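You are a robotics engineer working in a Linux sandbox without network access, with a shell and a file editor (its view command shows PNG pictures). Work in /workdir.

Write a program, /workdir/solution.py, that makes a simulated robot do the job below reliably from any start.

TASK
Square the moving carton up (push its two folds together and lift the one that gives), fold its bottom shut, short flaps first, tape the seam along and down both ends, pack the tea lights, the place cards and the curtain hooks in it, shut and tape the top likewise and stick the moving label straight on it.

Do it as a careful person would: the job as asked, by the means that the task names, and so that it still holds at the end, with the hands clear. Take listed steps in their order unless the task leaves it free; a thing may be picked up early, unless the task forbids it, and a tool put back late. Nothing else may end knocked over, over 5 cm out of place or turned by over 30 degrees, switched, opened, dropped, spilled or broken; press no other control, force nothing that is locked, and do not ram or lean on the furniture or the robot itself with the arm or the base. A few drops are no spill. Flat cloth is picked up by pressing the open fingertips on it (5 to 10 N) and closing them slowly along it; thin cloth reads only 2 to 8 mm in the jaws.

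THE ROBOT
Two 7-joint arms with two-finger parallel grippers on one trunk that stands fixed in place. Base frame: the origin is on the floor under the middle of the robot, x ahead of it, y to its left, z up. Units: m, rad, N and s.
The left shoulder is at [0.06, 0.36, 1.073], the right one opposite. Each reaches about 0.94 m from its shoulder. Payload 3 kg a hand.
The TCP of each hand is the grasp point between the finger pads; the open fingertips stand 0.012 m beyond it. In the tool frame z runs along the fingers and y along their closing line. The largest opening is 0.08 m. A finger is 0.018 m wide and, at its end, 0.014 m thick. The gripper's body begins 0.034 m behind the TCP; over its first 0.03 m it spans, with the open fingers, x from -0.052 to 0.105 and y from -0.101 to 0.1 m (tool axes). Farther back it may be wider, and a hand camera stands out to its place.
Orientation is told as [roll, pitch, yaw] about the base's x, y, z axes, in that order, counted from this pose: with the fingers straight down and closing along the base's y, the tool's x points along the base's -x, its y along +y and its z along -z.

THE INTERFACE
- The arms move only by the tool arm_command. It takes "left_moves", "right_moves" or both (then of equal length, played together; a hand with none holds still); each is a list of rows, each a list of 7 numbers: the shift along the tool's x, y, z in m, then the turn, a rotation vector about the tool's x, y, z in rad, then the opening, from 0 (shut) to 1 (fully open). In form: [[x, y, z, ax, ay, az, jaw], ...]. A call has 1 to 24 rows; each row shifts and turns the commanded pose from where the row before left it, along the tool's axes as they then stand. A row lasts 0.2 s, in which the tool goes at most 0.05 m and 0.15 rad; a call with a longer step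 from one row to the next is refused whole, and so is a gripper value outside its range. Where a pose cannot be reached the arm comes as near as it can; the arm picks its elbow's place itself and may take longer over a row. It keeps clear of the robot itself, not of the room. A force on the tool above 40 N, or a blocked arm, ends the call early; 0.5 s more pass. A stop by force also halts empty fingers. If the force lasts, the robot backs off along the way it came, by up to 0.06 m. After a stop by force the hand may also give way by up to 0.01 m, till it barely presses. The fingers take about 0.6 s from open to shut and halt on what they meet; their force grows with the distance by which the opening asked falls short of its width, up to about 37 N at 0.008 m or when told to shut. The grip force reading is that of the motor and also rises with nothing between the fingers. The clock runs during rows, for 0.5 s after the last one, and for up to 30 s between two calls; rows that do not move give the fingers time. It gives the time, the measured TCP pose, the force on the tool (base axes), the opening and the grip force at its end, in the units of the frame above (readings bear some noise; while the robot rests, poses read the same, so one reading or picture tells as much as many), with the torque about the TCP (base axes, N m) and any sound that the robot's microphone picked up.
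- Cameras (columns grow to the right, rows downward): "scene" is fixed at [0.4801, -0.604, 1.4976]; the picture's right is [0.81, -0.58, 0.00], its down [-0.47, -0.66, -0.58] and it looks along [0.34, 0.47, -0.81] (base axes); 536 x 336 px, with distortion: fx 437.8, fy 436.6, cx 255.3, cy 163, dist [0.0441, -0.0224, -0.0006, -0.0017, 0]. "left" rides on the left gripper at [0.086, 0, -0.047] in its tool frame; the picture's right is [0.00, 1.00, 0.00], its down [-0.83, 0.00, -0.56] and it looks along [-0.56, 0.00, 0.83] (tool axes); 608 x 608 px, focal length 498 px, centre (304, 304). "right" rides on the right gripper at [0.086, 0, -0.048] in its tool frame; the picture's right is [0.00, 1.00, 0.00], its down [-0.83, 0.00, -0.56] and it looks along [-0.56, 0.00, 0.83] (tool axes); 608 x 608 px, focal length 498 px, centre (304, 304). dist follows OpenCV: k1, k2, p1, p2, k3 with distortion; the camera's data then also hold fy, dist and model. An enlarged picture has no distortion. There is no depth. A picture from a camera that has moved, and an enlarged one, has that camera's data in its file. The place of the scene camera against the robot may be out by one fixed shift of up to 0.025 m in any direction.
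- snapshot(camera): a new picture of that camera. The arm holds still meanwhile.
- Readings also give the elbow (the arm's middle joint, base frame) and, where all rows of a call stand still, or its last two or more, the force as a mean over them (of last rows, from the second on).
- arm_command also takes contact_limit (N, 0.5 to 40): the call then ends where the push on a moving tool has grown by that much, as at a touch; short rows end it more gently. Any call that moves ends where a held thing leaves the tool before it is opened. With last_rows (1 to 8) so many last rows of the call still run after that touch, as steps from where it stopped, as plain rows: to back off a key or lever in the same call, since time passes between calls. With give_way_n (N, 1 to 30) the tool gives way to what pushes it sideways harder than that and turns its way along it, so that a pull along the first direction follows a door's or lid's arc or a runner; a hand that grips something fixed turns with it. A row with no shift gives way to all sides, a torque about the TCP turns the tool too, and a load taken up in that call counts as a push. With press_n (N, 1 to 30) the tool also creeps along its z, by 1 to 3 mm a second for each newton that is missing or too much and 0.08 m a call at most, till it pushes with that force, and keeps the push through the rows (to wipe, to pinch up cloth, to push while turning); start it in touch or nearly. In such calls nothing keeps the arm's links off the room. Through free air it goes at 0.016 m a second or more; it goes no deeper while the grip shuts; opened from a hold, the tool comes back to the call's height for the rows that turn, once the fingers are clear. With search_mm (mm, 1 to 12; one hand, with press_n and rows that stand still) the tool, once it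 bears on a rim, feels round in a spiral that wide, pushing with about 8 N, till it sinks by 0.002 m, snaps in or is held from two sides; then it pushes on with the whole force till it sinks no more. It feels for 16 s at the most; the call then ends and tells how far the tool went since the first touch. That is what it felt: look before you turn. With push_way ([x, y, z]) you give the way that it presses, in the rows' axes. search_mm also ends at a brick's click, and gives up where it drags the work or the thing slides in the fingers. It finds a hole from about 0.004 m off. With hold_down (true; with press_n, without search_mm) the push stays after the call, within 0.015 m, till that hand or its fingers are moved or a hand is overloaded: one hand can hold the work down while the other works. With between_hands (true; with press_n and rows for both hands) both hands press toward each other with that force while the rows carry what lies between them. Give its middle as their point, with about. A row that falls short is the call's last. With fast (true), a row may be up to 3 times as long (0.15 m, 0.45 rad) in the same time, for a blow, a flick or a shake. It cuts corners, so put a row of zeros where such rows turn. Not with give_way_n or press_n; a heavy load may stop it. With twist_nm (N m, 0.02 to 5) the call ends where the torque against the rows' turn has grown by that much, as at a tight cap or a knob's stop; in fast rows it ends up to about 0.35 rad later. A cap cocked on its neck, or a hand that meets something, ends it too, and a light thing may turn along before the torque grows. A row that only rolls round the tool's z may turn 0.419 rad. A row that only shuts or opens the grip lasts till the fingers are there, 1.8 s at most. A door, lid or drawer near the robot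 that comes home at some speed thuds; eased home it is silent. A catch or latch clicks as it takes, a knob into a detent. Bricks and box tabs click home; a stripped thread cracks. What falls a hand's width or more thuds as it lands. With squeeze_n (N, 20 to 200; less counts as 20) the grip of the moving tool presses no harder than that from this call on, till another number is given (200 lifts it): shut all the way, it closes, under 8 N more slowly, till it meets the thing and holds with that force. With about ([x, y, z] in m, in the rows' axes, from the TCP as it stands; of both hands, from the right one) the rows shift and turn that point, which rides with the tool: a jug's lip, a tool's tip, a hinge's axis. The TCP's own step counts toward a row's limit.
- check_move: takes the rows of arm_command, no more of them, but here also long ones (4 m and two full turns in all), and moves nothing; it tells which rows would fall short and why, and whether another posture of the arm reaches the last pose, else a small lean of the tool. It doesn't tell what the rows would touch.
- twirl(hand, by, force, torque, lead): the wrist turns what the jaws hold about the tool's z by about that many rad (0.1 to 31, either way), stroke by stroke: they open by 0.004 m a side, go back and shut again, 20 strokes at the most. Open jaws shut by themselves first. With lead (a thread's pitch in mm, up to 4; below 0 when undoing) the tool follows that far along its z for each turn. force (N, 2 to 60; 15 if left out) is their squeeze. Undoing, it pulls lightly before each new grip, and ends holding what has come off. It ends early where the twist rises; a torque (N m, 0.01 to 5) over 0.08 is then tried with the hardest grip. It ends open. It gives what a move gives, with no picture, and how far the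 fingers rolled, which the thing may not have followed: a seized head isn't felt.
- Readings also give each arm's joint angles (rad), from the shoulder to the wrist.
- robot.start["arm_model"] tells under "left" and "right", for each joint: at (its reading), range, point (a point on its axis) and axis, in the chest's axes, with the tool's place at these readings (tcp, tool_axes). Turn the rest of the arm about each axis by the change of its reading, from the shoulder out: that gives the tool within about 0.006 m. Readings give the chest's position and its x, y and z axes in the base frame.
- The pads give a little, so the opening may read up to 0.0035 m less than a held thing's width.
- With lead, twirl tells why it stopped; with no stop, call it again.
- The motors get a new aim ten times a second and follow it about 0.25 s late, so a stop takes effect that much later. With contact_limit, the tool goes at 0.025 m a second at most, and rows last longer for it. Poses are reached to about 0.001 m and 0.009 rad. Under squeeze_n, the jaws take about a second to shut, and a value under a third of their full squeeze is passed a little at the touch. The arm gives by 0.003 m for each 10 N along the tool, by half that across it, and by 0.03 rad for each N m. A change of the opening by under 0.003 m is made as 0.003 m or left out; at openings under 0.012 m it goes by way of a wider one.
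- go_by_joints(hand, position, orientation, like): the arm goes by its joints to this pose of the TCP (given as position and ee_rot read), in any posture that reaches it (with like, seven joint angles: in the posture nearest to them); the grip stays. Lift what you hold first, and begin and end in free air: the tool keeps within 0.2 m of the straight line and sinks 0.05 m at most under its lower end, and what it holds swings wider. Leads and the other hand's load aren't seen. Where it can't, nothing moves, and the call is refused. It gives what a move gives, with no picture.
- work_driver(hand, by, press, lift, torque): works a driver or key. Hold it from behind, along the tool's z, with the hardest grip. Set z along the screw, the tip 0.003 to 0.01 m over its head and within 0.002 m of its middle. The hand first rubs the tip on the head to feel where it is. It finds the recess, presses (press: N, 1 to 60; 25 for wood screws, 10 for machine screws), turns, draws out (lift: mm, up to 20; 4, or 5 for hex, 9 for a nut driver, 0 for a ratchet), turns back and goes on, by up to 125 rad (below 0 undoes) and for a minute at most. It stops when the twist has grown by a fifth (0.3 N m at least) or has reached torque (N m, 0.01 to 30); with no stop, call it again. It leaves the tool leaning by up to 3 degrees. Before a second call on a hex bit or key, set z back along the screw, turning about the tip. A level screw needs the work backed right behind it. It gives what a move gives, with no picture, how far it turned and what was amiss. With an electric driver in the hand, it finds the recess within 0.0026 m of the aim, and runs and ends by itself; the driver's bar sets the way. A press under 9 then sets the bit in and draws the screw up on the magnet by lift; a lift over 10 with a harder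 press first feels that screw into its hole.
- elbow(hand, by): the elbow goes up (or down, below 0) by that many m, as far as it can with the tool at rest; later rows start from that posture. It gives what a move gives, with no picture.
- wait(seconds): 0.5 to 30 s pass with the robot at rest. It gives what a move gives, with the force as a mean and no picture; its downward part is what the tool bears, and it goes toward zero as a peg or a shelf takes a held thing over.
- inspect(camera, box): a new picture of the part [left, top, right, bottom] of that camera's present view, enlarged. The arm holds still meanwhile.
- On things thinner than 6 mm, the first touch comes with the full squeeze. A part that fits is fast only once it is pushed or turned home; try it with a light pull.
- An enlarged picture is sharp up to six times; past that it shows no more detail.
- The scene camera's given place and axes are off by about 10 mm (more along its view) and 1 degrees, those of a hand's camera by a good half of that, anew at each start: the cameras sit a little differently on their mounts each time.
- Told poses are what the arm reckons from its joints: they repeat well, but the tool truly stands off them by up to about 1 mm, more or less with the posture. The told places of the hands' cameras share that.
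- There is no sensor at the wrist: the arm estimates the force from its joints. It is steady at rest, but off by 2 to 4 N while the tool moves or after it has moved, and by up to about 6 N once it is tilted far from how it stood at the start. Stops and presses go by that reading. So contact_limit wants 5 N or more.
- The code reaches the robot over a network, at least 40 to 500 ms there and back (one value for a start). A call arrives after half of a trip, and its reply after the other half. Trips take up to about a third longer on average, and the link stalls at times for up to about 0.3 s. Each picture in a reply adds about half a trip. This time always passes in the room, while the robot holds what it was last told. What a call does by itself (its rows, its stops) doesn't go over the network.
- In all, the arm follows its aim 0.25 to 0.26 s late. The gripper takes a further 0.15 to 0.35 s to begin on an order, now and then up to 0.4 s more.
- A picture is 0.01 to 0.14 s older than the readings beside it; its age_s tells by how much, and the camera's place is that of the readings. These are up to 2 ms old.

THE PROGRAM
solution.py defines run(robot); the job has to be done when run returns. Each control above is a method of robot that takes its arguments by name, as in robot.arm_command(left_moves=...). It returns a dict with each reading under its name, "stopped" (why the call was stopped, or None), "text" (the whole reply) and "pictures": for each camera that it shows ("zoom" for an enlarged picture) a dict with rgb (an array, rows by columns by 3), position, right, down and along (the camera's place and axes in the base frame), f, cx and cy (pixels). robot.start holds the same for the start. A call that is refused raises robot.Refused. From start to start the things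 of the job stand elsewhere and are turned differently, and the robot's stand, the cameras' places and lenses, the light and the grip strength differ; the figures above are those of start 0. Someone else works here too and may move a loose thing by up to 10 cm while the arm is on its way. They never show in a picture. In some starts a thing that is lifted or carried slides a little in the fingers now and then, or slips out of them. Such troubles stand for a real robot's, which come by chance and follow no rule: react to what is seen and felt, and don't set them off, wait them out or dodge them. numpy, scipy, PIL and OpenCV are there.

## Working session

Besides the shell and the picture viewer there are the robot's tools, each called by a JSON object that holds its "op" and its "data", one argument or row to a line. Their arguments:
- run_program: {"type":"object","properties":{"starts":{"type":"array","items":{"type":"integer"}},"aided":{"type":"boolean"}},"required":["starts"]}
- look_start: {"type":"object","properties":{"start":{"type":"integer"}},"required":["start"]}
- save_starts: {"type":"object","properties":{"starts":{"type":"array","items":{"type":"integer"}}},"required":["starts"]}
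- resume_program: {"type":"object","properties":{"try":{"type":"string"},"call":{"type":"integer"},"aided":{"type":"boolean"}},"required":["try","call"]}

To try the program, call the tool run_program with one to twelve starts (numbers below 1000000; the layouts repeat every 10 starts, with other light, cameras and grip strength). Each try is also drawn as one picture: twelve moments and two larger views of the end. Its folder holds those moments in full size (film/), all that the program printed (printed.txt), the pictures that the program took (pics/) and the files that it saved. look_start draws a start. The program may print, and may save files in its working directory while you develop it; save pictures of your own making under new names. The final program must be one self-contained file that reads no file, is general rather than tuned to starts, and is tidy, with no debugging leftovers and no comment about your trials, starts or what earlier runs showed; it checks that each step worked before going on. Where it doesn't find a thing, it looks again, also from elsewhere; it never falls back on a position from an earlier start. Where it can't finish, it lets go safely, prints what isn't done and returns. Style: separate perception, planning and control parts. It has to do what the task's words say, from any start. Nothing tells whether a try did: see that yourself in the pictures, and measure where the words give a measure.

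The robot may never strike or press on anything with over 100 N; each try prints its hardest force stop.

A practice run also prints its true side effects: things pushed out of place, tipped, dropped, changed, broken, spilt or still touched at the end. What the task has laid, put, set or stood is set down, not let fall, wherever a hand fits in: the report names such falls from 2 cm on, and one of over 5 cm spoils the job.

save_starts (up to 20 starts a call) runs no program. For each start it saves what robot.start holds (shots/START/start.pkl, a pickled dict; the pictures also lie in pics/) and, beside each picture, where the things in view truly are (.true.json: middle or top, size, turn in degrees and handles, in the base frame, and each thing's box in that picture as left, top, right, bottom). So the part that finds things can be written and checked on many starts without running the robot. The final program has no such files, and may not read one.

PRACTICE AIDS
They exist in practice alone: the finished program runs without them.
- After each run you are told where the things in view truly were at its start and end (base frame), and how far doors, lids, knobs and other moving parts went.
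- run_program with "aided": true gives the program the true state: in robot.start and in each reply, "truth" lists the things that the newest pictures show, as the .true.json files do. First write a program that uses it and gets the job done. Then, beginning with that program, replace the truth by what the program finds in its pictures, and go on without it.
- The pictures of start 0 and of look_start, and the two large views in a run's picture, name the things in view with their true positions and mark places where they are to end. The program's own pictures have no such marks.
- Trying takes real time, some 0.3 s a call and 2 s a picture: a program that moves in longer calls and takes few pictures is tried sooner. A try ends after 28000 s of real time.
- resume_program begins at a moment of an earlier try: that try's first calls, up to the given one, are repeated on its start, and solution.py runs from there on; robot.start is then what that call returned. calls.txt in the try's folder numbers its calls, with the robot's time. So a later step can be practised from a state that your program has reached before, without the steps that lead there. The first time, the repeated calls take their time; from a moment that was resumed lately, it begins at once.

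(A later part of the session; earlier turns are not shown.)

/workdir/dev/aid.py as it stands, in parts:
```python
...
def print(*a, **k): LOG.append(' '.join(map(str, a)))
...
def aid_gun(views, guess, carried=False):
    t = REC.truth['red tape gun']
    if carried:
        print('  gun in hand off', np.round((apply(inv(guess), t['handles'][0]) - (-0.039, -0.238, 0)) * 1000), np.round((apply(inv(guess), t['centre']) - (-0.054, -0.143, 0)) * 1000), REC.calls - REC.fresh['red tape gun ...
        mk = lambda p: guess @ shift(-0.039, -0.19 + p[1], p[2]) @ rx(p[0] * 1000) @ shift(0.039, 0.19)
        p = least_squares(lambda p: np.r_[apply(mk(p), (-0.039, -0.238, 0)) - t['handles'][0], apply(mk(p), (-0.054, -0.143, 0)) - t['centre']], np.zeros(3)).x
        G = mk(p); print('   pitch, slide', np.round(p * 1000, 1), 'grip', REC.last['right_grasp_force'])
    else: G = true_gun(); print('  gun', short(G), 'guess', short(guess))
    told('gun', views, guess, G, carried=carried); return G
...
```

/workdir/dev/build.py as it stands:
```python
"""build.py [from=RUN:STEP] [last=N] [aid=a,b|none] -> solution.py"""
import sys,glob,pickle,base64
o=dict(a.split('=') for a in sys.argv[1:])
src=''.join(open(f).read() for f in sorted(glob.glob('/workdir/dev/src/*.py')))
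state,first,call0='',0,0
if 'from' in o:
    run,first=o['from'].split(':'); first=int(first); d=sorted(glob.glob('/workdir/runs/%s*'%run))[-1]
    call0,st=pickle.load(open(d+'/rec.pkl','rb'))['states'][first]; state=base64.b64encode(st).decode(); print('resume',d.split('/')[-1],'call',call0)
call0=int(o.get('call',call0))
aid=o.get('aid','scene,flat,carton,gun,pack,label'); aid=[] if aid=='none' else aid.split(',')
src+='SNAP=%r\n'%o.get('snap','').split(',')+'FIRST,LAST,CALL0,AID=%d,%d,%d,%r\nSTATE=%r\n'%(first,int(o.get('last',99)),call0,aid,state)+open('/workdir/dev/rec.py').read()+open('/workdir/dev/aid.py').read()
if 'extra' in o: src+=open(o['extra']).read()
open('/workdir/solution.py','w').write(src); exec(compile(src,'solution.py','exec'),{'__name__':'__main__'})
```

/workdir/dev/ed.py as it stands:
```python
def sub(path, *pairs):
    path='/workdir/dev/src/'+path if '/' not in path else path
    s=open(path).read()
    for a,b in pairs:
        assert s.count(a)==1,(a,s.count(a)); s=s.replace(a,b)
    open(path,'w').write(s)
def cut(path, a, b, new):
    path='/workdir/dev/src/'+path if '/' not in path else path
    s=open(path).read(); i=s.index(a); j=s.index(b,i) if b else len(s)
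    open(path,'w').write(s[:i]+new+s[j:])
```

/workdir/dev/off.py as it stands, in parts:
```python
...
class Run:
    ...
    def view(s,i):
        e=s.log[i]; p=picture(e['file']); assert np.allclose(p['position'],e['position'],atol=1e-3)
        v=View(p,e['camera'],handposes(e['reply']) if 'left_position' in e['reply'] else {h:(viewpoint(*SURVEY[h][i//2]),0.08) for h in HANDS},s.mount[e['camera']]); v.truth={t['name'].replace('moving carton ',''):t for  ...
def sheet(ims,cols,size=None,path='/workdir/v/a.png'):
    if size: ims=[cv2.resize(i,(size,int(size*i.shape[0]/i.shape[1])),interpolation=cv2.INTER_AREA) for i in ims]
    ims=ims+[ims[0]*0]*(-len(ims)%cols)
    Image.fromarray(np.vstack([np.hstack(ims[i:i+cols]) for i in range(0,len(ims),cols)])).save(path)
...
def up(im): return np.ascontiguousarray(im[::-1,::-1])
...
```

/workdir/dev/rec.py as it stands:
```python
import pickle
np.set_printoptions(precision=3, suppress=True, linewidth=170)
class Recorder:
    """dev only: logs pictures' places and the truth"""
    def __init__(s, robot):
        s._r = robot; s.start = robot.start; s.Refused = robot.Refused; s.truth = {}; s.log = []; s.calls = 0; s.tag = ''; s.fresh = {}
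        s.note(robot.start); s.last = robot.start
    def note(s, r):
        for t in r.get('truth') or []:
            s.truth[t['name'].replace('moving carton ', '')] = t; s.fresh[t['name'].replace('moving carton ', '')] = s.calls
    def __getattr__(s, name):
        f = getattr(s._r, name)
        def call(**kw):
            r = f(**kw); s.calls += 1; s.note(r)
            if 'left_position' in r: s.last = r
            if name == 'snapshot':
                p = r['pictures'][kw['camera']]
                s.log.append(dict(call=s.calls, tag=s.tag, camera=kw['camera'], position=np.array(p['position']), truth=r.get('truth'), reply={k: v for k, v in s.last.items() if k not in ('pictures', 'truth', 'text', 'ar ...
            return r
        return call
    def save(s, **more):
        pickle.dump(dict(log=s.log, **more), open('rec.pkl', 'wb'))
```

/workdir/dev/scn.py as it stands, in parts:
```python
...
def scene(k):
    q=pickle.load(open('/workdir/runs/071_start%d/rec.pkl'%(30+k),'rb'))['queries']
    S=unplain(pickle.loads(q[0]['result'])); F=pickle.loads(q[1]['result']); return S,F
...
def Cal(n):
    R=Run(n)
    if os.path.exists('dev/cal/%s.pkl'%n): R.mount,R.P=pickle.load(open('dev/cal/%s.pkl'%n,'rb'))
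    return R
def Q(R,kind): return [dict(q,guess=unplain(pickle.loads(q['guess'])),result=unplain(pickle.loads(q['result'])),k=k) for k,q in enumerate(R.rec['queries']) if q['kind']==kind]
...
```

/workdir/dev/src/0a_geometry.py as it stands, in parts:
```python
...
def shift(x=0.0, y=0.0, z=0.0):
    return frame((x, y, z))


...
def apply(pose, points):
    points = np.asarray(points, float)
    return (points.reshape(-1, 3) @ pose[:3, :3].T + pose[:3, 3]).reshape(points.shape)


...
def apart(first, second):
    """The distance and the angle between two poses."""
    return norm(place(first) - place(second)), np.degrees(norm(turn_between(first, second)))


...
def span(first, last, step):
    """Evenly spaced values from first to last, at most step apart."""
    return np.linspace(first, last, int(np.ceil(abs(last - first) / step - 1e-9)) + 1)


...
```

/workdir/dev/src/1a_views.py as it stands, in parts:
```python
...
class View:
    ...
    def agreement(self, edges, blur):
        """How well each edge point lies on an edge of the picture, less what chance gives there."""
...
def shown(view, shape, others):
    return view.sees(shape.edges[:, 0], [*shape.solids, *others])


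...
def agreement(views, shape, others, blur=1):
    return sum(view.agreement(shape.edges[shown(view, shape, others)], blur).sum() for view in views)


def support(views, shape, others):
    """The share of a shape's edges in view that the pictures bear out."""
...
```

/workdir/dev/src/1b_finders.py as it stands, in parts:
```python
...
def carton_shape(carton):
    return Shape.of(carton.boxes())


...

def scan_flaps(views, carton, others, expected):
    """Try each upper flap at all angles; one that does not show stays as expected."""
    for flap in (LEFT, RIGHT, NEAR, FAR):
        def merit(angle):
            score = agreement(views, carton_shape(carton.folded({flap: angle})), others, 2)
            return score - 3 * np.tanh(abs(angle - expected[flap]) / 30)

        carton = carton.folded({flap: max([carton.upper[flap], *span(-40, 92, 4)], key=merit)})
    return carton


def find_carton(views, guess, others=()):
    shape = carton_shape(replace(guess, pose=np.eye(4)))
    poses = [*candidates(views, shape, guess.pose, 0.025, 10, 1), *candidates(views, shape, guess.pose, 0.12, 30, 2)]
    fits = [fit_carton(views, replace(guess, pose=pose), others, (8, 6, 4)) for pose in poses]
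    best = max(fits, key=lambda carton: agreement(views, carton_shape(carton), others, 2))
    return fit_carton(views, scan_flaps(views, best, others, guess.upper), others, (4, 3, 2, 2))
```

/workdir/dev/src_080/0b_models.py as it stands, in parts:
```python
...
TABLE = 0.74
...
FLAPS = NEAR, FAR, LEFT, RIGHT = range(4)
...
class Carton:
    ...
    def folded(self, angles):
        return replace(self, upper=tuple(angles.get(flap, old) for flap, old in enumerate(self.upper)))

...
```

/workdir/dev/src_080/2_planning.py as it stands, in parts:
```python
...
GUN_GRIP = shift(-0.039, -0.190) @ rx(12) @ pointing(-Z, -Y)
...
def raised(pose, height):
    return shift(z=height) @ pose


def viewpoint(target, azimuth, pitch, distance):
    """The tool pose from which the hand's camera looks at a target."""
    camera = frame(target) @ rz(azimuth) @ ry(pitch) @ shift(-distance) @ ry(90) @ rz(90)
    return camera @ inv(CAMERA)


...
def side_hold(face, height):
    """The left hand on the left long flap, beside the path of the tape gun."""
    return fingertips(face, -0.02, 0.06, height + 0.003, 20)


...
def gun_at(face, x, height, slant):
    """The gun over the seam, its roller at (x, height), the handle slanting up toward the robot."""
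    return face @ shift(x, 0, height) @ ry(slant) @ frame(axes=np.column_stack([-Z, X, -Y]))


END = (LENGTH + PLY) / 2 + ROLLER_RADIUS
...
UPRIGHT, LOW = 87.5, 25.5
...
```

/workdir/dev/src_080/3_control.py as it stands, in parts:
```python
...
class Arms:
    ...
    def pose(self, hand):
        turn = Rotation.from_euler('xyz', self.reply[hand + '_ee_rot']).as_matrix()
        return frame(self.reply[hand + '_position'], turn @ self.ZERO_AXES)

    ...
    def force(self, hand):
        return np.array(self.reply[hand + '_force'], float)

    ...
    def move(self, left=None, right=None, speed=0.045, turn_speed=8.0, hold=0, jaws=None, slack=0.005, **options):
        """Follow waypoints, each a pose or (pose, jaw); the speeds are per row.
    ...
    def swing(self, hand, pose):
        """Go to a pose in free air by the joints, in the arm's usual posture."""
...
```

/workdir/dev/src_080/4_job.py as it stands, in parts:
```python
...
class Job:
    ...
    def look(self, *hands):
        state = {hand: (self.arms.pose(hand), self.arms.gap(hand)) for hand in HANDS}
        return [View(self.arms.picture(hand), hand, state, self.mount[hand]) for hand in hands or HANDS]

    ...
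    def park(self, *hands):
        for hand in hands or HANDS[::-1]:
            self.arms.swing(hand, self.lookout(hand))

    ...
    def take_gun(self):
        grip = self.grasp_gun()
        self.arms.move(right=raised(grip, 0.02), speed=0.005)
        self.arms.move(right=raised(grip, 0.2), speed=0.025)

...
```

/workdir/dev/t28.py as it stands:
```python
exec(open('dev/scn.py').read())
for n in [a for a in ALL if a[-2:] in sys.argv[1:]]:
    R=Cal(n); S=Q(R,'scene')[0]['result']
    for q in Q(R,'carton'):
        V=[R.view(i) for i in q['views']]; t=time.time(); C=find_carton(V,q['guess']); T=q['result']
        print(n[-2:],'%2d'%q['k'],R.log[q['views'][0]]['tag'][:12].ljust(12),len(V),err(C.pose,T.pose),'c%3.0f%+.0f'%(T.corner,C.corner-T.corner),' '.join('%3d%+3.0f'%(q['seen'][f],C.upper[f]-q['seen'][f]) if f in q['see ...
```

```bash
cd /workdir; python3 - <<'E'
exec(open('dev/ed.py').read())
cut('1b_finders.py','def scan_flaps(','def find_carton','''def merit(views, carton, others):
    """How well a carton agrees with the pictures; an edge that does not show counts against it."""
    shape = carton_shape(carton)
    return sum((view.agreement(shape.edges[shown(view, shape, others)], 2) - 0.1).sum() for view in views)


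def scan_flaps(views, carton, others, flaps):
    """Try upper flaps at all angles; the short ones lie under a long flap that is folded in."""
    for flap in sorted(flaps, reverse=True):
        if flap in (LEFT, RIGHT) or max(carton.upper[LEFT:]) < 25:
            trials = [carton.folded({flap: angle}) for angle in span(-40, 92, 4)]
            carton = max([carton, *trials], key=lambda trial: merit(views, trial, others) + 5 * (trial is carton))
    return carton


''')
sub('1b_finders.py',("def find_carton(views, guess, others=()):","def find_carton(views, guess, others=(), loose=FLAPS):"),
("key=lambda carton: agreement(views, carton_shape(carton), others, 2))","key=lambda carton: merit(views, carton, others))"),
("scan_flaps(views, best, others, guess.upper)","scan_flaps(views, best, others, loose)"))
sub('dev/t28.py',("C=find_carton(V,q['guess'])","C=find_carton(V,q['guess'],loose=FLAPS if len(V)==2 and min(q['guess'].upper)<85 else ())"),
("    print(n[-2:]","    if max(apart(C.pose,T.pose)*np.array([1/0.0035,1/1.5]))>1 or abs(C.corner-T.corner)>3 or any(abs(C.upper[f]-a)>6 for f,a in q['seen'].items()) or support(V,carton_shape(C),[])<0.48: print(n[-2:]"))
E
export OMP_NUM_THREADS=1 OPENBLAS_NUM_THREADS=1; python3 dev/t28.py 30 31 32 33 34 40 41 42 43 50 51 53 > /tmp/o1 & python3 dev/t28.py 37 38 45 47 48 49 54 55 56 58 > /tmp/o2; wait; cat /tmp/o1 /tmp/o2 | tr -s ' ' | awk '{print}' | head -120; cat /tmp/o1 /tmp/o2 | wc -l
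```

```text
30 5 square the c 2 (154 52 -53.0) c 88+3 1 -4 83 -1+93 s 0.20 1.5s
31 4 square the c 2 (323 101 21.0) c 45+43 8 1 82 23 s 0.17 1.5s
31 5 turn the car 2 (388 185 -64.6) c 45+1 3 5 53 68 s 0.17 1.4s
31 6 turn the car 2 (388 185 -64.4) c 45+1 2 4 53 69 s 0.19 1.4s
31 7 turn the car 2 (390 186 -63.3) c 45+0 3 2 29 67 s 0.17 1.4s
32 10 fold the bot 1 ( 2 -2 -1.2) c 92+1 91 -2 90 +3 0 +1 -3+10 s 0.56 0.4s
32 16 tape the bot 1 ( 2 -3 -0.2) c 92-0 88 +0 88 +3 52 -6 49 +1 s 0.55 0.4s
32 17 tape the bot 1 ( 4 -0 0.3) c 92-1 89 +1 89 +0 89 -2 89 -0 s 0.54 0.4s
33 10 fold the bot 1 ( 1 0 -1.8) c 92+1 92 -1 92 +3 0 +1 -3 +6 s 0.60 0.4s
33 17 tape the bot 1 ( 2 3 0.2) c 92-0 89 -0 89 +1 82 -3 53+32 s 0.62 0.4s
33 19 turn the car 2 (-192 -95 -85.8) c 90+1 87-82 8 61 63 s 0.30 1.2s
34 10 fold the bot 1 ( 1 -1 -1.7) c 92+1 92 -6 93 +2 0 +0 -3+16 s 0.60 0.4s
41 6 square the c 2 ( -3 -6 0.2) c100-6 0 +0 0 -2 0 +0 0 +2 s 0.52 2.3s
41 10 fold the bot 1 ( 1 -1 -0.3) c 92+0 92 -3 92 +2 -1 +2 -3 +6 s 0.66 0.5s
41 16 tape the bot 1 ( -1 -3 -0.7) c 92+0 88 +0 88 +2 52 -7 49 -1 s 0.65 0.5s
42 6 square the c 2 ( -3 -3 -0.0) c100-4 0 +1 0 -3 0 +0 0 +0 s 0.57 2.3s
42 10 fold the bot 1 ( 1 -2 -0.6) c 92-0 92 -1 93 +1 -1 -1 -3 +8 s 0.59 0.5s
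42 16 tape the bot 1 ( 1 -0 0.4) c 92-0 88 -0 88 +2 52 -7 49 -1 s 0.61 0.5s
43 10 fold the bot 1 ( 1 -3 -0.3) c 92+0 92 -0 93 +1 0 -0 -3 +6 s 0.63 0.5s
43 16 tape the bot 1 ( 0 -2 -0.2) c 90+0 87 -0 87 +1 51 -6 49 -1 s 0.68 0.5s
43 17 tape the bot 1 ( 1 -1 -1.2) c 90+0 90 +2 90 -7 90 -3 90 +0 s 0.60 0.5s
43 18 tape the bot 2 ( 2 -1 0.4) c 90+0 90 -7 90 +0 90 -3 90 -4 s 0.51 1.0s
50 10 fold the bot 1 ( 2 1 -1.5) c 92+1 92 -5 92 +2 0 +1 -3+10 s 0.59 0.5s
50 18 tape the bot 2 ( 3 2 0.1) c 90+1 90 -7 90 -0 90 +2 90 -3 s 0.46 0.9s
50 36 tape the top 1 ( 0 3 -0.4) c 90+2 90 -7 90 -1 90 -2 90 -0 s 0.55 0.4s
50 37 tape the top 2 ( 3 1 0.3) c 90+0 89 -7 90 90 +1 90 -3 s 0.48 0.8s
51 6 square the c 2 ( -1 -2 -0.3) c101-4 0 +0 0 -0 0 +1 0 +1 s 0.57 2.3s
53 10 fold the bot 1 ( 1 -0 -1.9) c 92+1 91 -2 91 +2 0 +1 -3 +7 s 0.63 0.5s
53 37 tape the top 1 ( 3 2 -0.3) c 88-0 90 +0 90 +0 90 -2 90 -0 s 0.64 0.4s
37 10 fold the bot 1 ( -2 -0 -0.5) c 88+0 93 -2 92 -1 0 +2 -2 +7 s 0.65 0.4s
37 16 tape the bot 1 ( -1 -1 -0.2) c 88-0 88 -0 88 +1 52 -7 49 -1 s 0.68 0.4s
38 9 fold the bot 1 ( 1 0 -1.0) c 88+1 94 -0 93 -1 -1 -0 -3 +8 s 0.64 0.4s
38 15 tape the bot 1 ( 0 -0 -0.2) c 88+0 88 -0 88 +1 52 -6 50 -2 s 0.68 0.4s
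38 36 tape the top 1 ( 0 1 0.2) c 92-0 90 +1 90 -6 90 -1 90 +1 s 0.61 0.4s
38 37 tape the top 2 ( 0 0 -0.2) c 92+0 89 +0 89 90 -3 90 -3 s 0.48 0.7s
45 6 square the c 2 ( -5 -6 -0.3) c100-6 0+10 0-19 0 +0 0 +1 s 0.53 1.9s
47 10 fold the bot 1 ( -1 1 -0.7) c 88+1 93 -1 92 -1 -1 +2 -3 +7 s 0.62 0.5s
47 16 tape the bot 1 ( 1 -2 -0.0) c 88+0 88 -0 88 +1 52 -6 50 -1 s 0.64 0.5s
47 38 tape the top 2 ( 1 0 0.3) c 92+0 89 +0 89 90 -3 90 -2 s 0.45 0.8s
48 10 fold the bot 1 ( 2 -2 -1.2) c 91-0 92 +0 91 +2 0 +0 -5 +7 s 0.64 0.5s
48 17 tape the bot 1 ( 1 -0 -1.0) c 90+0 90 +2 90 -8 90 -3 90 +1 s 0.64 0.5s
48 18 tape the bot 2 ( -0 1 -0.1) c 90-0 89 -7 89 +0 90 -3 90 +0 s 0.53 1.0s
49 6 square the c 2 ( 14 -10 9.5) c101-9 0 +3 0 -1 0 +0 0+25 s 0.47 2.4s
49 8 fold the bot 2 ( -0 0 -1.7) c 88+1 0 -1 58 +0 -1 +1 -1 +1 s 0.58 2.4s
49 10 fold the bot 1 ( 2 -3 -0.9) c 92+0 92 -1 93 +2 -1 -0 -3 +9 s 0.64 0.5s
49 16 tape the bot 1 ( 3 -3 -0.4) c 92+0 88 -0 88 +2 52 -5 50 +0 s 0.65 0.4s
54 10 fold the bot 1 ( -0 1 -0.1) c 88-0 93 -0 93 -1 -1 +2 -3 +9 s 0.64 0.5s
54 16 tape the bot 1 ( -0 -1 0.1) c 88-0 88 -1 88 -1 52 -8 49 -1 s 0.69 0.5s
54 38 tape the top 1 ( -0 0 0.1) c 92-1 90 +1 90 -7 90 -1 90 +1 s 0.63 0.4s
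55 18 tape the bot 2 ( 2 0 0.8) c 92-0 89 -7 89 -1 90 -0 90 -1 s 0.52 0.8s
56 10 fold the bot 1 ( 1 0 -1.2) c 88+1 94 -0 92 -0 0 +0 -3 +6 s 0.66 0.5s
58 10 fold the bot 1 ( 1 -1 -1.7) c 88+1 92 -0 92 -0 -1 +0 -3+11 s 0.64 0.4s
58 16 tape the bot 1 ( 2 -0 0.2) c 88-0 88 -0 88 -1 52 -6 50 -2 s 0.68 0.4s
53
```

```bash
cd /workdir; grep -h "pitch, slide" runs/078*/log.txt runs/080*/log.txt | tr -s ' ' | awk '{printf "%s | ", $0} END {print ""}' | sed 's/pitch, slide//g'; for r in 078_start40 080_start51 080_start56; do echo == $r; tail -4 runs/$r/log.txt | cut -c1-220; tail -5 runs/$r/calls.txt | cut -c1-200; done; cat runs/080_start50/log.txt | sed -n 1,75p | cut -c1-150
```

```text
  [-0.5 -1.8 -1. ] grip 29.5 |   [-6. -1.6 -1.3] grip 22.1 |   [-0. -0.3 0.5] grip 27.2 |   [ 0.2 -0.2 1. ] grip 27.2 |   [-0.3 -0.4 0.4] grip 28.9 |   [ 0. -2.2 -1.5] grip 30.6 |   [ 0.1 -1. -0.6] grip 40.0 |   [ 0.4 -0.3 -0.8] grip 39.6 |   [ 0. -0.4 -0.2] grip 44.2 |   [-0.5 -1.1 -0.6] grip 26.9 |   [-0.3 -1.4 -0.6] grip 27.0 |   [-0.8 -0.9 1.6] grip 27.0 |   [-0.5 -2. 0.3] grip 27.0 |   [-0.2 -0.9 -0.1] grip 33.3 |   [-0.1 -1.8 -0.8] grip 26.6 |   [-0.4 -0.8 -0.7] grip 26.4 |   [ 0.1 -3.3 -1.1] grip 27.7 |   [ 0. -4.2 -1.3] grip 28.6 |   [ 0.4 -0.2 0.1] grip 45.0 |   [ 0.1 -2.5 -1.6] grip 36.9 |   [-0.1 -0.6 0.1] grip 30.4 | 
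== 078_start40
   #143 tape:1138  l F[ 1  0 13] e[1 0 8] rip
   #144 tape:1139  l F[-1  1 12] e[1 0 8] snap
   #148 put_gun_back:1105  thud
FAILED Trouble('the arm stopped: stopped in row 19 (right hand): the held thing left the tool; the commanded pose is now the measured one') [('tape', 1143), ('put_gun_back', 1105), ('move', 1367)] [ 0.6  0.   0.   1.7  0
145 407.2 s arm_command
146 409.4 s go_by_joints
147 412.0 s arm_command
148 416.5 s arm_command
149 416.7 s snapshot
== 080_start51
  carton (0.684 -0.163 0.793|-5) off [ 0 -1] corner 92 [88, None, 52, 49] tilt 90
== 9 tape the top (call 290, 859 s)
  gun (0.823 -0.768 0.769|-118) guess (0.822 -0.769 0.769|-118)
FAILED Trouble('the arm stopped: stopped in row 5 (right hand): the held thing left the tool; the commanded pose is now the measured one') [('tape', 1112), ('take_gun', 1098), ('move', 1368)] [ 0.6 -0.1 -0.   1.8  0.1  1
294 865.8 s arm_command
295 868.0 s arm_command
296 869.8 s arm_command
297 871.6 s arm_command
298 871.9 s snapshot
== 080_start56
   #143 tape:1139  l F[ 0 -3 13] e[2 0 8] snap
   #144 tape:1140  r F[ 3  2 -5] e[1 0 0] 
   #146 tape:1142  r F[ 3  4 -6] e[1 0 0] 
FAILED Trouble('the arm stopped: stopped in row 11 (right hand): the held thing left the tool; the commanded pose is now the measured one') [('tape', 1143), ('put_gun_back', 1105), ('move', 1368)] [ 0.5 -0.1  0.1  1.8  0
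145 417.5 s go_by_joints
146 420.1 s arm_command
147 423.5 s arm_command
148 426.3 s arm_command
149 426.6 s snapshot
== 0 look round (call 0, 0 s)
  flat (0.732 -0.207 0.740|-4) 
== 1 square the carton up (call 16, 17 s)
  flat (0.732 -0.207 0.740|-4) guess (0.732 -0.207 0.740|-4)
  gun (0.880 -0.588 0.769|-101) guess (0.880 -0.588 0.769|-101)
  flat (0.732 -0.207 0.740|-4) guess (0.732 -0.207 0.740|-4)
   #32 drag_flat:958  r F[0 1 8] e[0 0 0] 
   #33 drag_flat:960  r F[5 7 8] e[0 0 0] 
  flat (0.726 -0.224 0.740|-3) guess (0.722 -0.227 0.740|-4)
   #41 square_up:982  l F[ 0 20  0] e[4 9 1] r F[  1 -20  -1] e[  0 -11   2] 
   #43 square_up:983  l F[ 0  8 -1] e[1 3 0] 
   #46 square_up:986  l F[-1 12  1] e[3 6 1] r F[  0 -14   2] e[ 1 -7  1] 
   #47 square_up:989  l F[ 0 11  0] e[2 6 0] r F[  0 -12   2] e[ 1 -7  1] 
   #48 square_up:990  l F[ 1 13  0] e[3 6 0] r F[  2 -13   4] e[ 1 -7  1] 
   #49 square_up:991  l F[ 1 13 -1] e[ 4  6 -1] r F[  1 -12   6] e[ 1 -7  0] 
   #50 square_up:992  l F[ 0 14  2] e[3 6 0] r F[  0 -12   8] e[ 1 -7  2] 
  carton (0.659 -0.261 0.871|51) off [-2  1] corner 100 [0, 0, 0, 0] tilt 90
== 2 turn the carton to the working place (call 57, 100 s)
  carton (0.666 -0.220 0.871|-5) off [6 1] corner 96 [0, 0, 0, 0] tilt 90
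== 3 fold the bottom shut (call 66, 116 s)
  carton (0.673 -0.236 0.871|-3) off [  9 -15] corner 88 [0, 57, 0, -1] tilt 90
   #75 crease:1023  r F[2 0 8] e[1 0 2] 
  carton (0.666 -0.243 0.871|-3) off [-7 -8] corner 91 [57, 57, 0, -1] tilt 90
   #82 tuck_short_flaps:1033  r F[0 0 8] e[0 0 2] 
  carton (0.653 -0.254 0.871|0) off [-12 -12] corner 92 [92, 92, 0, -3] tilt 90
   #84 tuck_short_flaps:1036  r F[-1  0  8] e[ 0 -1  2] 
   #85 tuck_short_flaps:1037  l F[1 6 7] e[0 1 4] 
  carton (0.650 -0.273 0.871|-1) off [ -3 -19] corner 92 [88, 83, 37, -1] tilt 90
  carton (0.659 -0.221 0.871|-5) off [-1 -1] corner 92 [88, 83, 36, -1] tilt 90
   #103 fold_long_flaps:1054  l F[0 2 7] e[ 0 -1  3] 
   #105 fold_long_flaps:1055  r F[ 0 -2  8] e[0 1 2] 
  carton (0.658 -0.225 0.871|-4) off [-1 -4] corner 90 [87, 87, 51, 49] tilt 90
== 4 tape the bottom (call 113, 306 s)
  gun (0.880 -0.640 0.769|-101) guess (0.880 -0.638 0.769|-101)
  gun in hand off [-0. -0.  2.] [-3. -1.  1.] 0
   pitch, slide [-0.8 -0.9  1.6] grip 27.0
  carton (0.658 -0.225 0.871|-4) off [0 0] corner 90 [87, 87, 51, 49] tilt 90
   #125 tape:1127  l F[ 1  1 16] e[ 0 -1  8] 
   #126 tape:1129  l F[ 1  1 15] e[ 0 -1  7] 
   #127 tape:1130  l F[-1  2 16] e[ 0 -1  7] rip
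   #129 tape:1131  l F[ 1  2 16] e[ 0 -1  7] r F[ 1 -1  7] e[2 1 2] rip rip,
   #130 tape:1132  r F[ 1 -2  6] e[2 1 1] 
  carton (0.658 -0.225 0.871|-4) off [0 0] corner 90 [90, 90, 90, 90] tilt 90
   #134 tape:1136  l F[-2  3 11] e[ 0 -1  8] 
   #135 tape:1138  l F[-2  3 12] e[ 0 -1  8] rip
   #136 tape:1138  l F[-3  3 12] e[-1 -1  8] rip rip,
   #138 tape:1138  l F[-3  3 12] e[ 0 -1  8] rip rip,
   #139 tape:1138  l F[-3  3 12] e[ 0 -1  8] rip
   #140 tape:1138  l F[-3  3 12] e[ 0 -1  8] 
   #141 tape:1138  l F[-2  3 11] e[ 0 -1  8] 
   #142 tape:1138  l F[ 1  1 11] e[ 1 -1  8] rip
   #143 tape:1138  l F[ 1  1 11] e[1 0 8] rip
   #144 tape:1139  l F[ 0  1 11] e[ 1 -1  8] snap
   #149 put_gun_back:1106  r F[2 0 2] e[2 2 3] 
   #150 put_gun_back:1107  r F[ 1  0 -1] e[1 2 3] 
  carton (0.659 -0.225 0.871|-4) off [1 0] corner 90 [90, 90, 90, 90] tilt 90
== 5 turn the carton over (call 155, 407 s)
   #157 turn_over:1154  l F[ 0 13  3] e[2 6 0] r F[  0 -13   6] e[ 0 -6  0] 
   #158 turn_over:1155  l F[ 1 12  0] e[ 2  6 -1] r F[  0 -12   2] e[ 0 -6  0] 
   #160 turn_over:1156  l F[-1 13  8] e[2 6 3] r F[ -1 -13  13] e[ 0 -6  3] 
   #163 turn_over:1160  l F[ 1 16  2] e[ 3  6 -1] r F[ -1 -14   5] e[ 1 -6  0] 
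   #164 turn_over:1161  l F[ 0 12  0] e[ 2  6 -1] r F[  0 -13   3] e[ 0 -7 -1] 
   #165 turn_over:1162  l F[ 2 12  4] e[2 5 1] r F[ -1 -13   5] e[ 0 -7  0] 
  carton (0.661 -0.221 0.793|-5) off [ 1 -1] corner 90 [0, None, 0, 0] tilt 90
== 6 spread the long flaps (call 172, 445 s)
   #174 splay:1175  l F[ 0 -3  4] e[ 0 -2  3] 
  carton (0.660 -0.222 0.793|-5) off [-1 -1] corner 90 [0, None, -27, -28] tilt 90
== 7 pack the three packs (call 180, 458 s)
  tea lights (0.657 0.070 0.770|-7) guess (0.657 0.070 0.770|-7)
gap tea lights 0.0419
  carton (0.663 -0.223 0.793|-5) off [ 3 -1] corner 90 [0, None, -27, -28] tilt 90
  place cards (0.636 0.190 0.764|-93) guess (0.636 0.190 0.764|-93)
gap place cards 0.0518
  carton (0.663 -0.223 0.793|-5) off [0 0] corner 90 [0, None, -27, -28] tilt 90
  curtain hooks (0.721 0.186 0.766|-84) guess (0.721 0.186 0.766|-84)
```

```bash
cd /workdir; python3 - <<'E'
exec(open('dev/scn.py').read())
for n in ('078_start40','080_start51','080_start56'):
    R=Cal(n); e=R.log[-1]['reply']; print(n, R.log[-1]['tag'], 'grip',e['right_grasp_force'])
    print(sorted(os.listdir(R.dir)), sorted(os.listdir(R.dir+'/film'))[-3:])
E
ls runs/080_start56; cat runs/080_start56/printed.txt | cut -c1-300; python3 - <<'E'
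from PIL import Image
import glob
ims=[Image.open(sorted(glob.glob('/workdir/runs/%s/pics/*scene.png'%r))[-1]).convert('RGB') for r in ('078_start40','080_start51','080_start56')]
W=Image.new('RGB',(536*3,336)); [W.paste(i,(536*k,0)) for k,i in enumerate(ims)]; W.save('/workdir/v/a.png')
E
```

```text
078_start40 tape the bottom grip 29.1
['calls.txt', 'film', 'film.png', 'log.txt', 'pics', 'printed.txt', 'rec.pkl', 'solution.py'] ['09_307s.png', '10_386s.png', '11_417s.png']
080_start51 tape the top grip 0.1
['calls.txt', 'film', 'film.png', 'log.txt', 'pics', 'printed.txt', 'rec.pkl', 'solution.py'] ['09_563s.png', '10_786s.png', '11_872s.png']
080_start56 tape the bottom grip 37.2
['calls.txt', 'film', 'film.png', 'log.txt', 'pics', 'printed.txt', 'rec.pkl', 'solution.py'] ['09_313s.png', '10_394s.png', '11_427s.png']
calls.txt
film
film.png
log.txt
pics
printed.txt
rec.pkl
solution.py
FAILED Trouble('the arm stopped: stopped in row 11 (right hand): the held thing left the tool; the commanded pose is now the measured one') [('tape', 1143), ('put_gun_back', 1105), ('move', 1368)] [ 0
```

View /workdir/v/a.png

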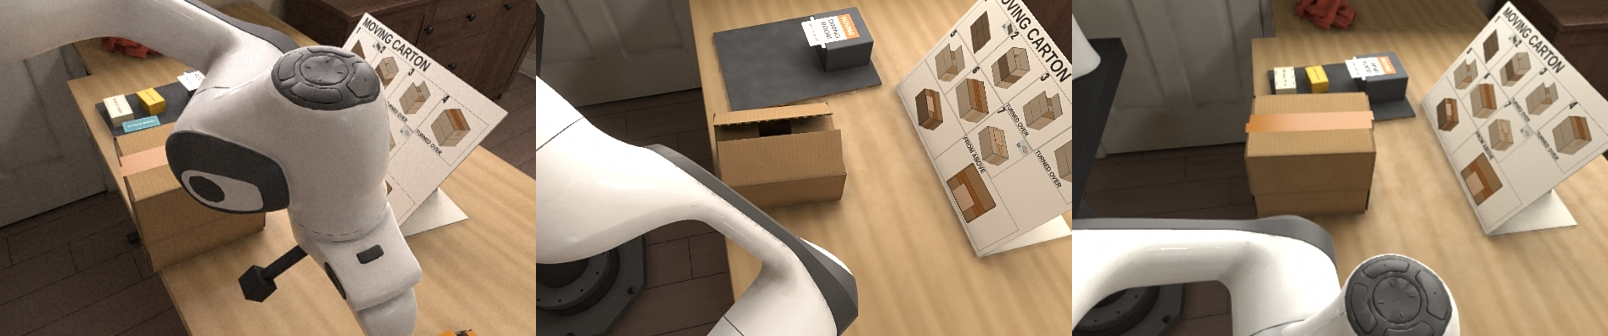

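```bash
cd /workdir; python3 - <<'E'
exec(open('dev/scn.py').read())
ims=[]
for n in ('080_start50','080_start53'):
    R=Cal(n)
    for q in Q(R,'pack')[:3]:
        i=q['views'][0]; ims+=[up(R.view(i).rgb),up(R.view(i+1).rgb)]
R=Cal('080_start50'); i=Q(R,'label')[0]['views'][0]
ims+=[up(R.view(k).rgb) for k in range(i,len(R.log))]
R=Cal('078_start47'); i=Q(R,'label')[0]['views'][0]
ims+=[up(R.view(k).rgb) for k in range(i+1,len(R.log))][:2]
sheet(ims,6,320)
E
```

```text
(no output)
```

View /workdir/v/a.png

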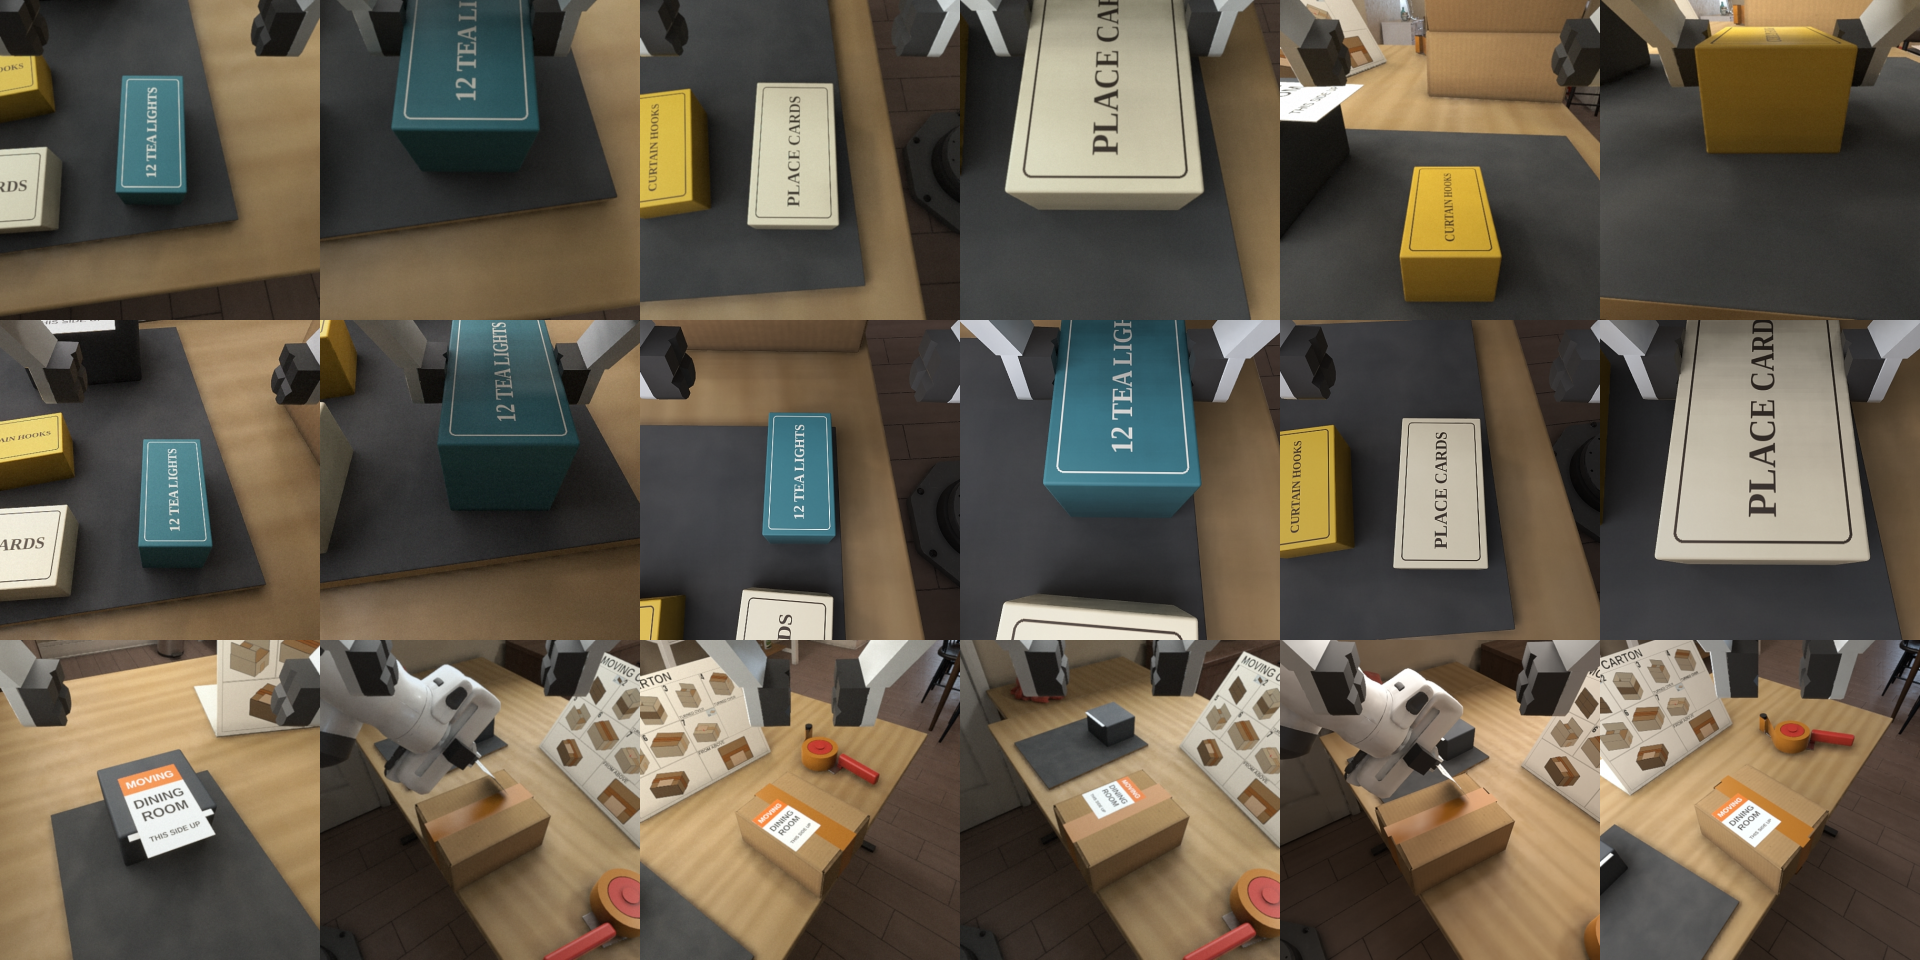

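```bash
cd /workdir; cat > dev/x6.py <<'E'
def tape(self):
    arms = self.arms
    self.take_gun()
    held, face = GUN_GRIP, self.carton.face
    def gun(x, height, slant): return gun_at(face, x, height, slant) @ held
    arms.move(right=[shift(y=-0.15) @ gun(0.08, 0.12, 40), gun(END + 0.012, 0.08, 75), gun(END + 0.012, 0.08, UPRIGHT)], speed=0.03, turn_speed=6, hold=1)
    arms.move(jaws={'left': 1.0}, hold=2)
    for az, pitch, d, h in ((-55, 35, 0.42, 0.09), (-40, 30, 0.42, 0.09), (-25, 28, 0.40, 0.09), (-70, 25, 0.36, 0.14)):
        try: arms.swing('left', viewpoint(apply(face, (0.08, 0, h)), az, pitch, d))
        except Trouble as t: print(t); continue
        views = self.look('left'); print(az, np.round(arms.reply['left_joint angles'], 1))
        find_gun(views, arms.pose('right') @ inv(held), carried=True)
    self.look('right')
    self.park('left')
    arms.move(left=[shift(y=0.08) @ side_hold(face @ shift(0, 0.2), 0.0)])
    p = arms.aim['left'].copy(); p[2, 3] = TABLE + 0.04; arms.move(left=p); p = raised(p, -0.04)
    r = arms.move(left=p, contact_limit=8, speed=0.015); print(r, arms.reply['stopped'], arms.force('left'))
Job.tape = tape
E
python3 dev/build.py from=080_start50:4 last=5 extra=dev/x6.py
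```

```text
resume 080_start50 call 113
```

{"op": "resume_program", "data": {
  "try": "080_start50",
  "call": 113,
  "aided": true
}}

```text
start 50: the program ran to its end; ended at 342 s after 24 calls; force stops 0; side effects: tape gun is still touched; place cards is still touched; picture: runs/081_start50/film.png
truly, at the start (base frame, m): moving carton middle [0.738, -0.127, 0.742], turned -94.0 degrees; tea lights middle [0.657, 0.07, 0.77], turned -7.0 degrees; moving carton inside top [0.693, -0.124, 0.823], turned -94.0 degrees; place cards middle [0.636, 0.19, 0.764], turned -93.0 degrees; curtain hooks middle [0.721, 0.186, 0.766], turned -84.0 degrees; moving label middle [0.851, 0.138, 0.824], turned -89.0 degrees; moving carton back bottom flap middle [0.637, -0.281, 0.751], turned to 0.0 degrees (shut 90.0, open 0.0); moving carton right bottom flap middle [0.639, -0.311, 0.745], turned to -0.0 degrees (shut 90.0, open 0.0); moving carton front bottom flap middle [0.647, -0.121, 0.742], turned to 0.0 degrees (shut 90.0, open 0.0); moving carton left bottom flap middle [0.652, -0.091, 0.748], turned to 0.0 degrees (shut 90.0, open 0.0); moving carton back wall middle [0.728, -0.286, 0.751], turned to 178.0 degrees (shut 90.0, open 0.0); moving carton right wall middle [0.726, -0.317, 0.745], turned to 2.0 degrees (shut 90.0, open 0.0); moving carton left wall middle [0.74, -0.097, 0.748], turned to 2.0 degrees (shut 90.0, open 0.0); moving carton back top flap middle [0.819, -0.292, 0.751], turned to 0.0 degrees (shut 90.0, open 0.0); moving carton right top flap middle [0.813, -0.322, 0.745], turned to -0.0 degrees (shut 90.0, open 0.0); black felt board middle [0.771, 0.147, 0.744], turned -89.0 degrees
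truly, at the end (base frame, m): moving carton middle [0.664, -0.143, 0.871], turned 176.0 degrees; tea lights middle [0.657, 0.07, 0.77], turned -7.0 degrees; place cards middle [0.636, 0.19, 0.764], turned -93.0 degrees; moving label middle [0.851, 0.138, 0.824], turned -89.0 degrees; red tape gun middle [0.846, -0.238, 1.147], turned 9.0 degrees; black felt board middle [0.771, 0.147, 0.744], turned -89.0 degrees; label feeder middle [0.877, 0.138, 0.786], turned -89.0 degrees; moving carton left bottom flap middle [0.73, -0.23, 0.92], turned to 87.2 degrees (shut 90.0, open 0.0); moving carton back bottom flap middle [0.655, -0.276, 0.948], turned to 49.9 degrees (shut 90.0, open 0.0); moving carton front bottom flap middle [0.662, -0.175, 0.947], turned to 51.8 degrees (shut 90.0, open 0.0); moving carton left wall middle [0.77, -0.233, 0.871], turned to 90.0 degrees (shut 90.0, open 0.0); moving carton right top flap middle [0.547, -0.217, 0.784], turned to -0.0 degrees (shut 90.0, open 0.0); moving carton right bottom flap middle [0.588, -0.22, 0.92], turned to 87.3 degrees (shut 90.0, open 0.0); moving carton right wall middle [0.547, -0.217, 0.871], turned to 90.0 degrees (shut 90.0, open 0.0); moving carton back wall middle [0.653, -0.307, 0.871], turned to 90.0 degrees (shut 90.0, open 0.0); moving carton back top flap middle [0.653, -0.306, 0.78], turned to 1.1 degrees (shut 90.0, open 0.0)
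truly, parts that move: moving carton back bottom flap turns from 90 (shut) to 0 (open) degrees: 0 at the start, -4.3 to 86.8 on the way, 49.9 at the end; moving carton right bottom flap turns from 90 (shut) to 0 (open) degrees: -0 at the start, -0 to 97.1 on the way, 87.3 at the end; moving carton front bottom flap turns from 90 (shut) to 0 (open) degrees: 0 at the start, -0.4 to 90 on the way, 51.8 at the end; moving carton left bottom flap turns from 90 (shut) to 0 (open) degrees: 0 at the start, 0 to 97.6 on the way, 87.2 at the end; moving carton back wall turns from 90 (shut) to 0 (open) degrees: 178 at the start, 45 to 178 on the way, 90 at the end; moving carton right wall turns from 90 (shut) to 0 (open) degrees: 2 at the start, 2 to 135 on the way, 90 at the end; moving carton left wall turns from 90 (shut) to 0 (open) degrees: 2 at the start, 2 to 135 on the way, 90 at the end; moving carton back top flap turns from 90 (shut) to 0 (open) degrees: 0 at the start, -0.2 to 4.7 on the way, 1.1 at the end
FAILED Trouble("the arm stopped: stopped in row 2 (left hand): the force on the tool changed by as much as was asked; the commanded pose now lies on the row's line, as far along as the tool got") [('t
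```

```bash
cd /workdir; cat runs/081*/log.txt | cut -c1-200; python3 - <<'E'
exec(open('dev/scn.py').read())
R=Run('081'); R.mount=pickle.load(open('dev/cal/080_start50.pkl','rb'))[0]; ims=[]
for i in range(1,len(R.log)): ims.append(up(R.view(i).rgb))
sheet(ims,3,608)
E
```

```text
== 4 tape the bottom (call 113, 306 s)
  gun (0.880 -0.640 0.769|-101) guess (0.880 -0.638 0.769|-101)
-55 [ 0.6  0.1  0.   1.6  0.1  1.1 -0.4]
  gun in hand off [-1.  0.  0.] [-2. -2. -1.] 0
   pitch, slide [-0.5 -0.8 -0.1] grip 26.9
-40 [ 0.6 -0.   0.1  1.9 -0.   0.8  0. ]
  gun in hand off [ 0. -1.  1.] [-3. -2.  0.] 0
   pitch, slide [-0.5 -1.4  0.5] grip 27.3
-25 [ 0.7  0.1  0.1  1.8 -0.3  0.8  0.6]
  gun in hand off [ 0. -1.  1.] [-3. -2. -0.] 0
   pitch, slide [-0.5 -1.2  0.2] grip 26.9
-70 [-0.4  0.4  1.   1.5 -0.   1.  -0.7]
  gun in hand off [ 0. -1.  1.] [-2. -2. -1.] 0
   pitch, slide [-1.1 -1.2 -0. ] grip 26.9
FAILED Trouble("the arm stopped: stopped in row 2 (left hand): the force on the tool changed by as much as was asked; the commanded pose now lies on the row's line, as far along as the tool got") [('t
```

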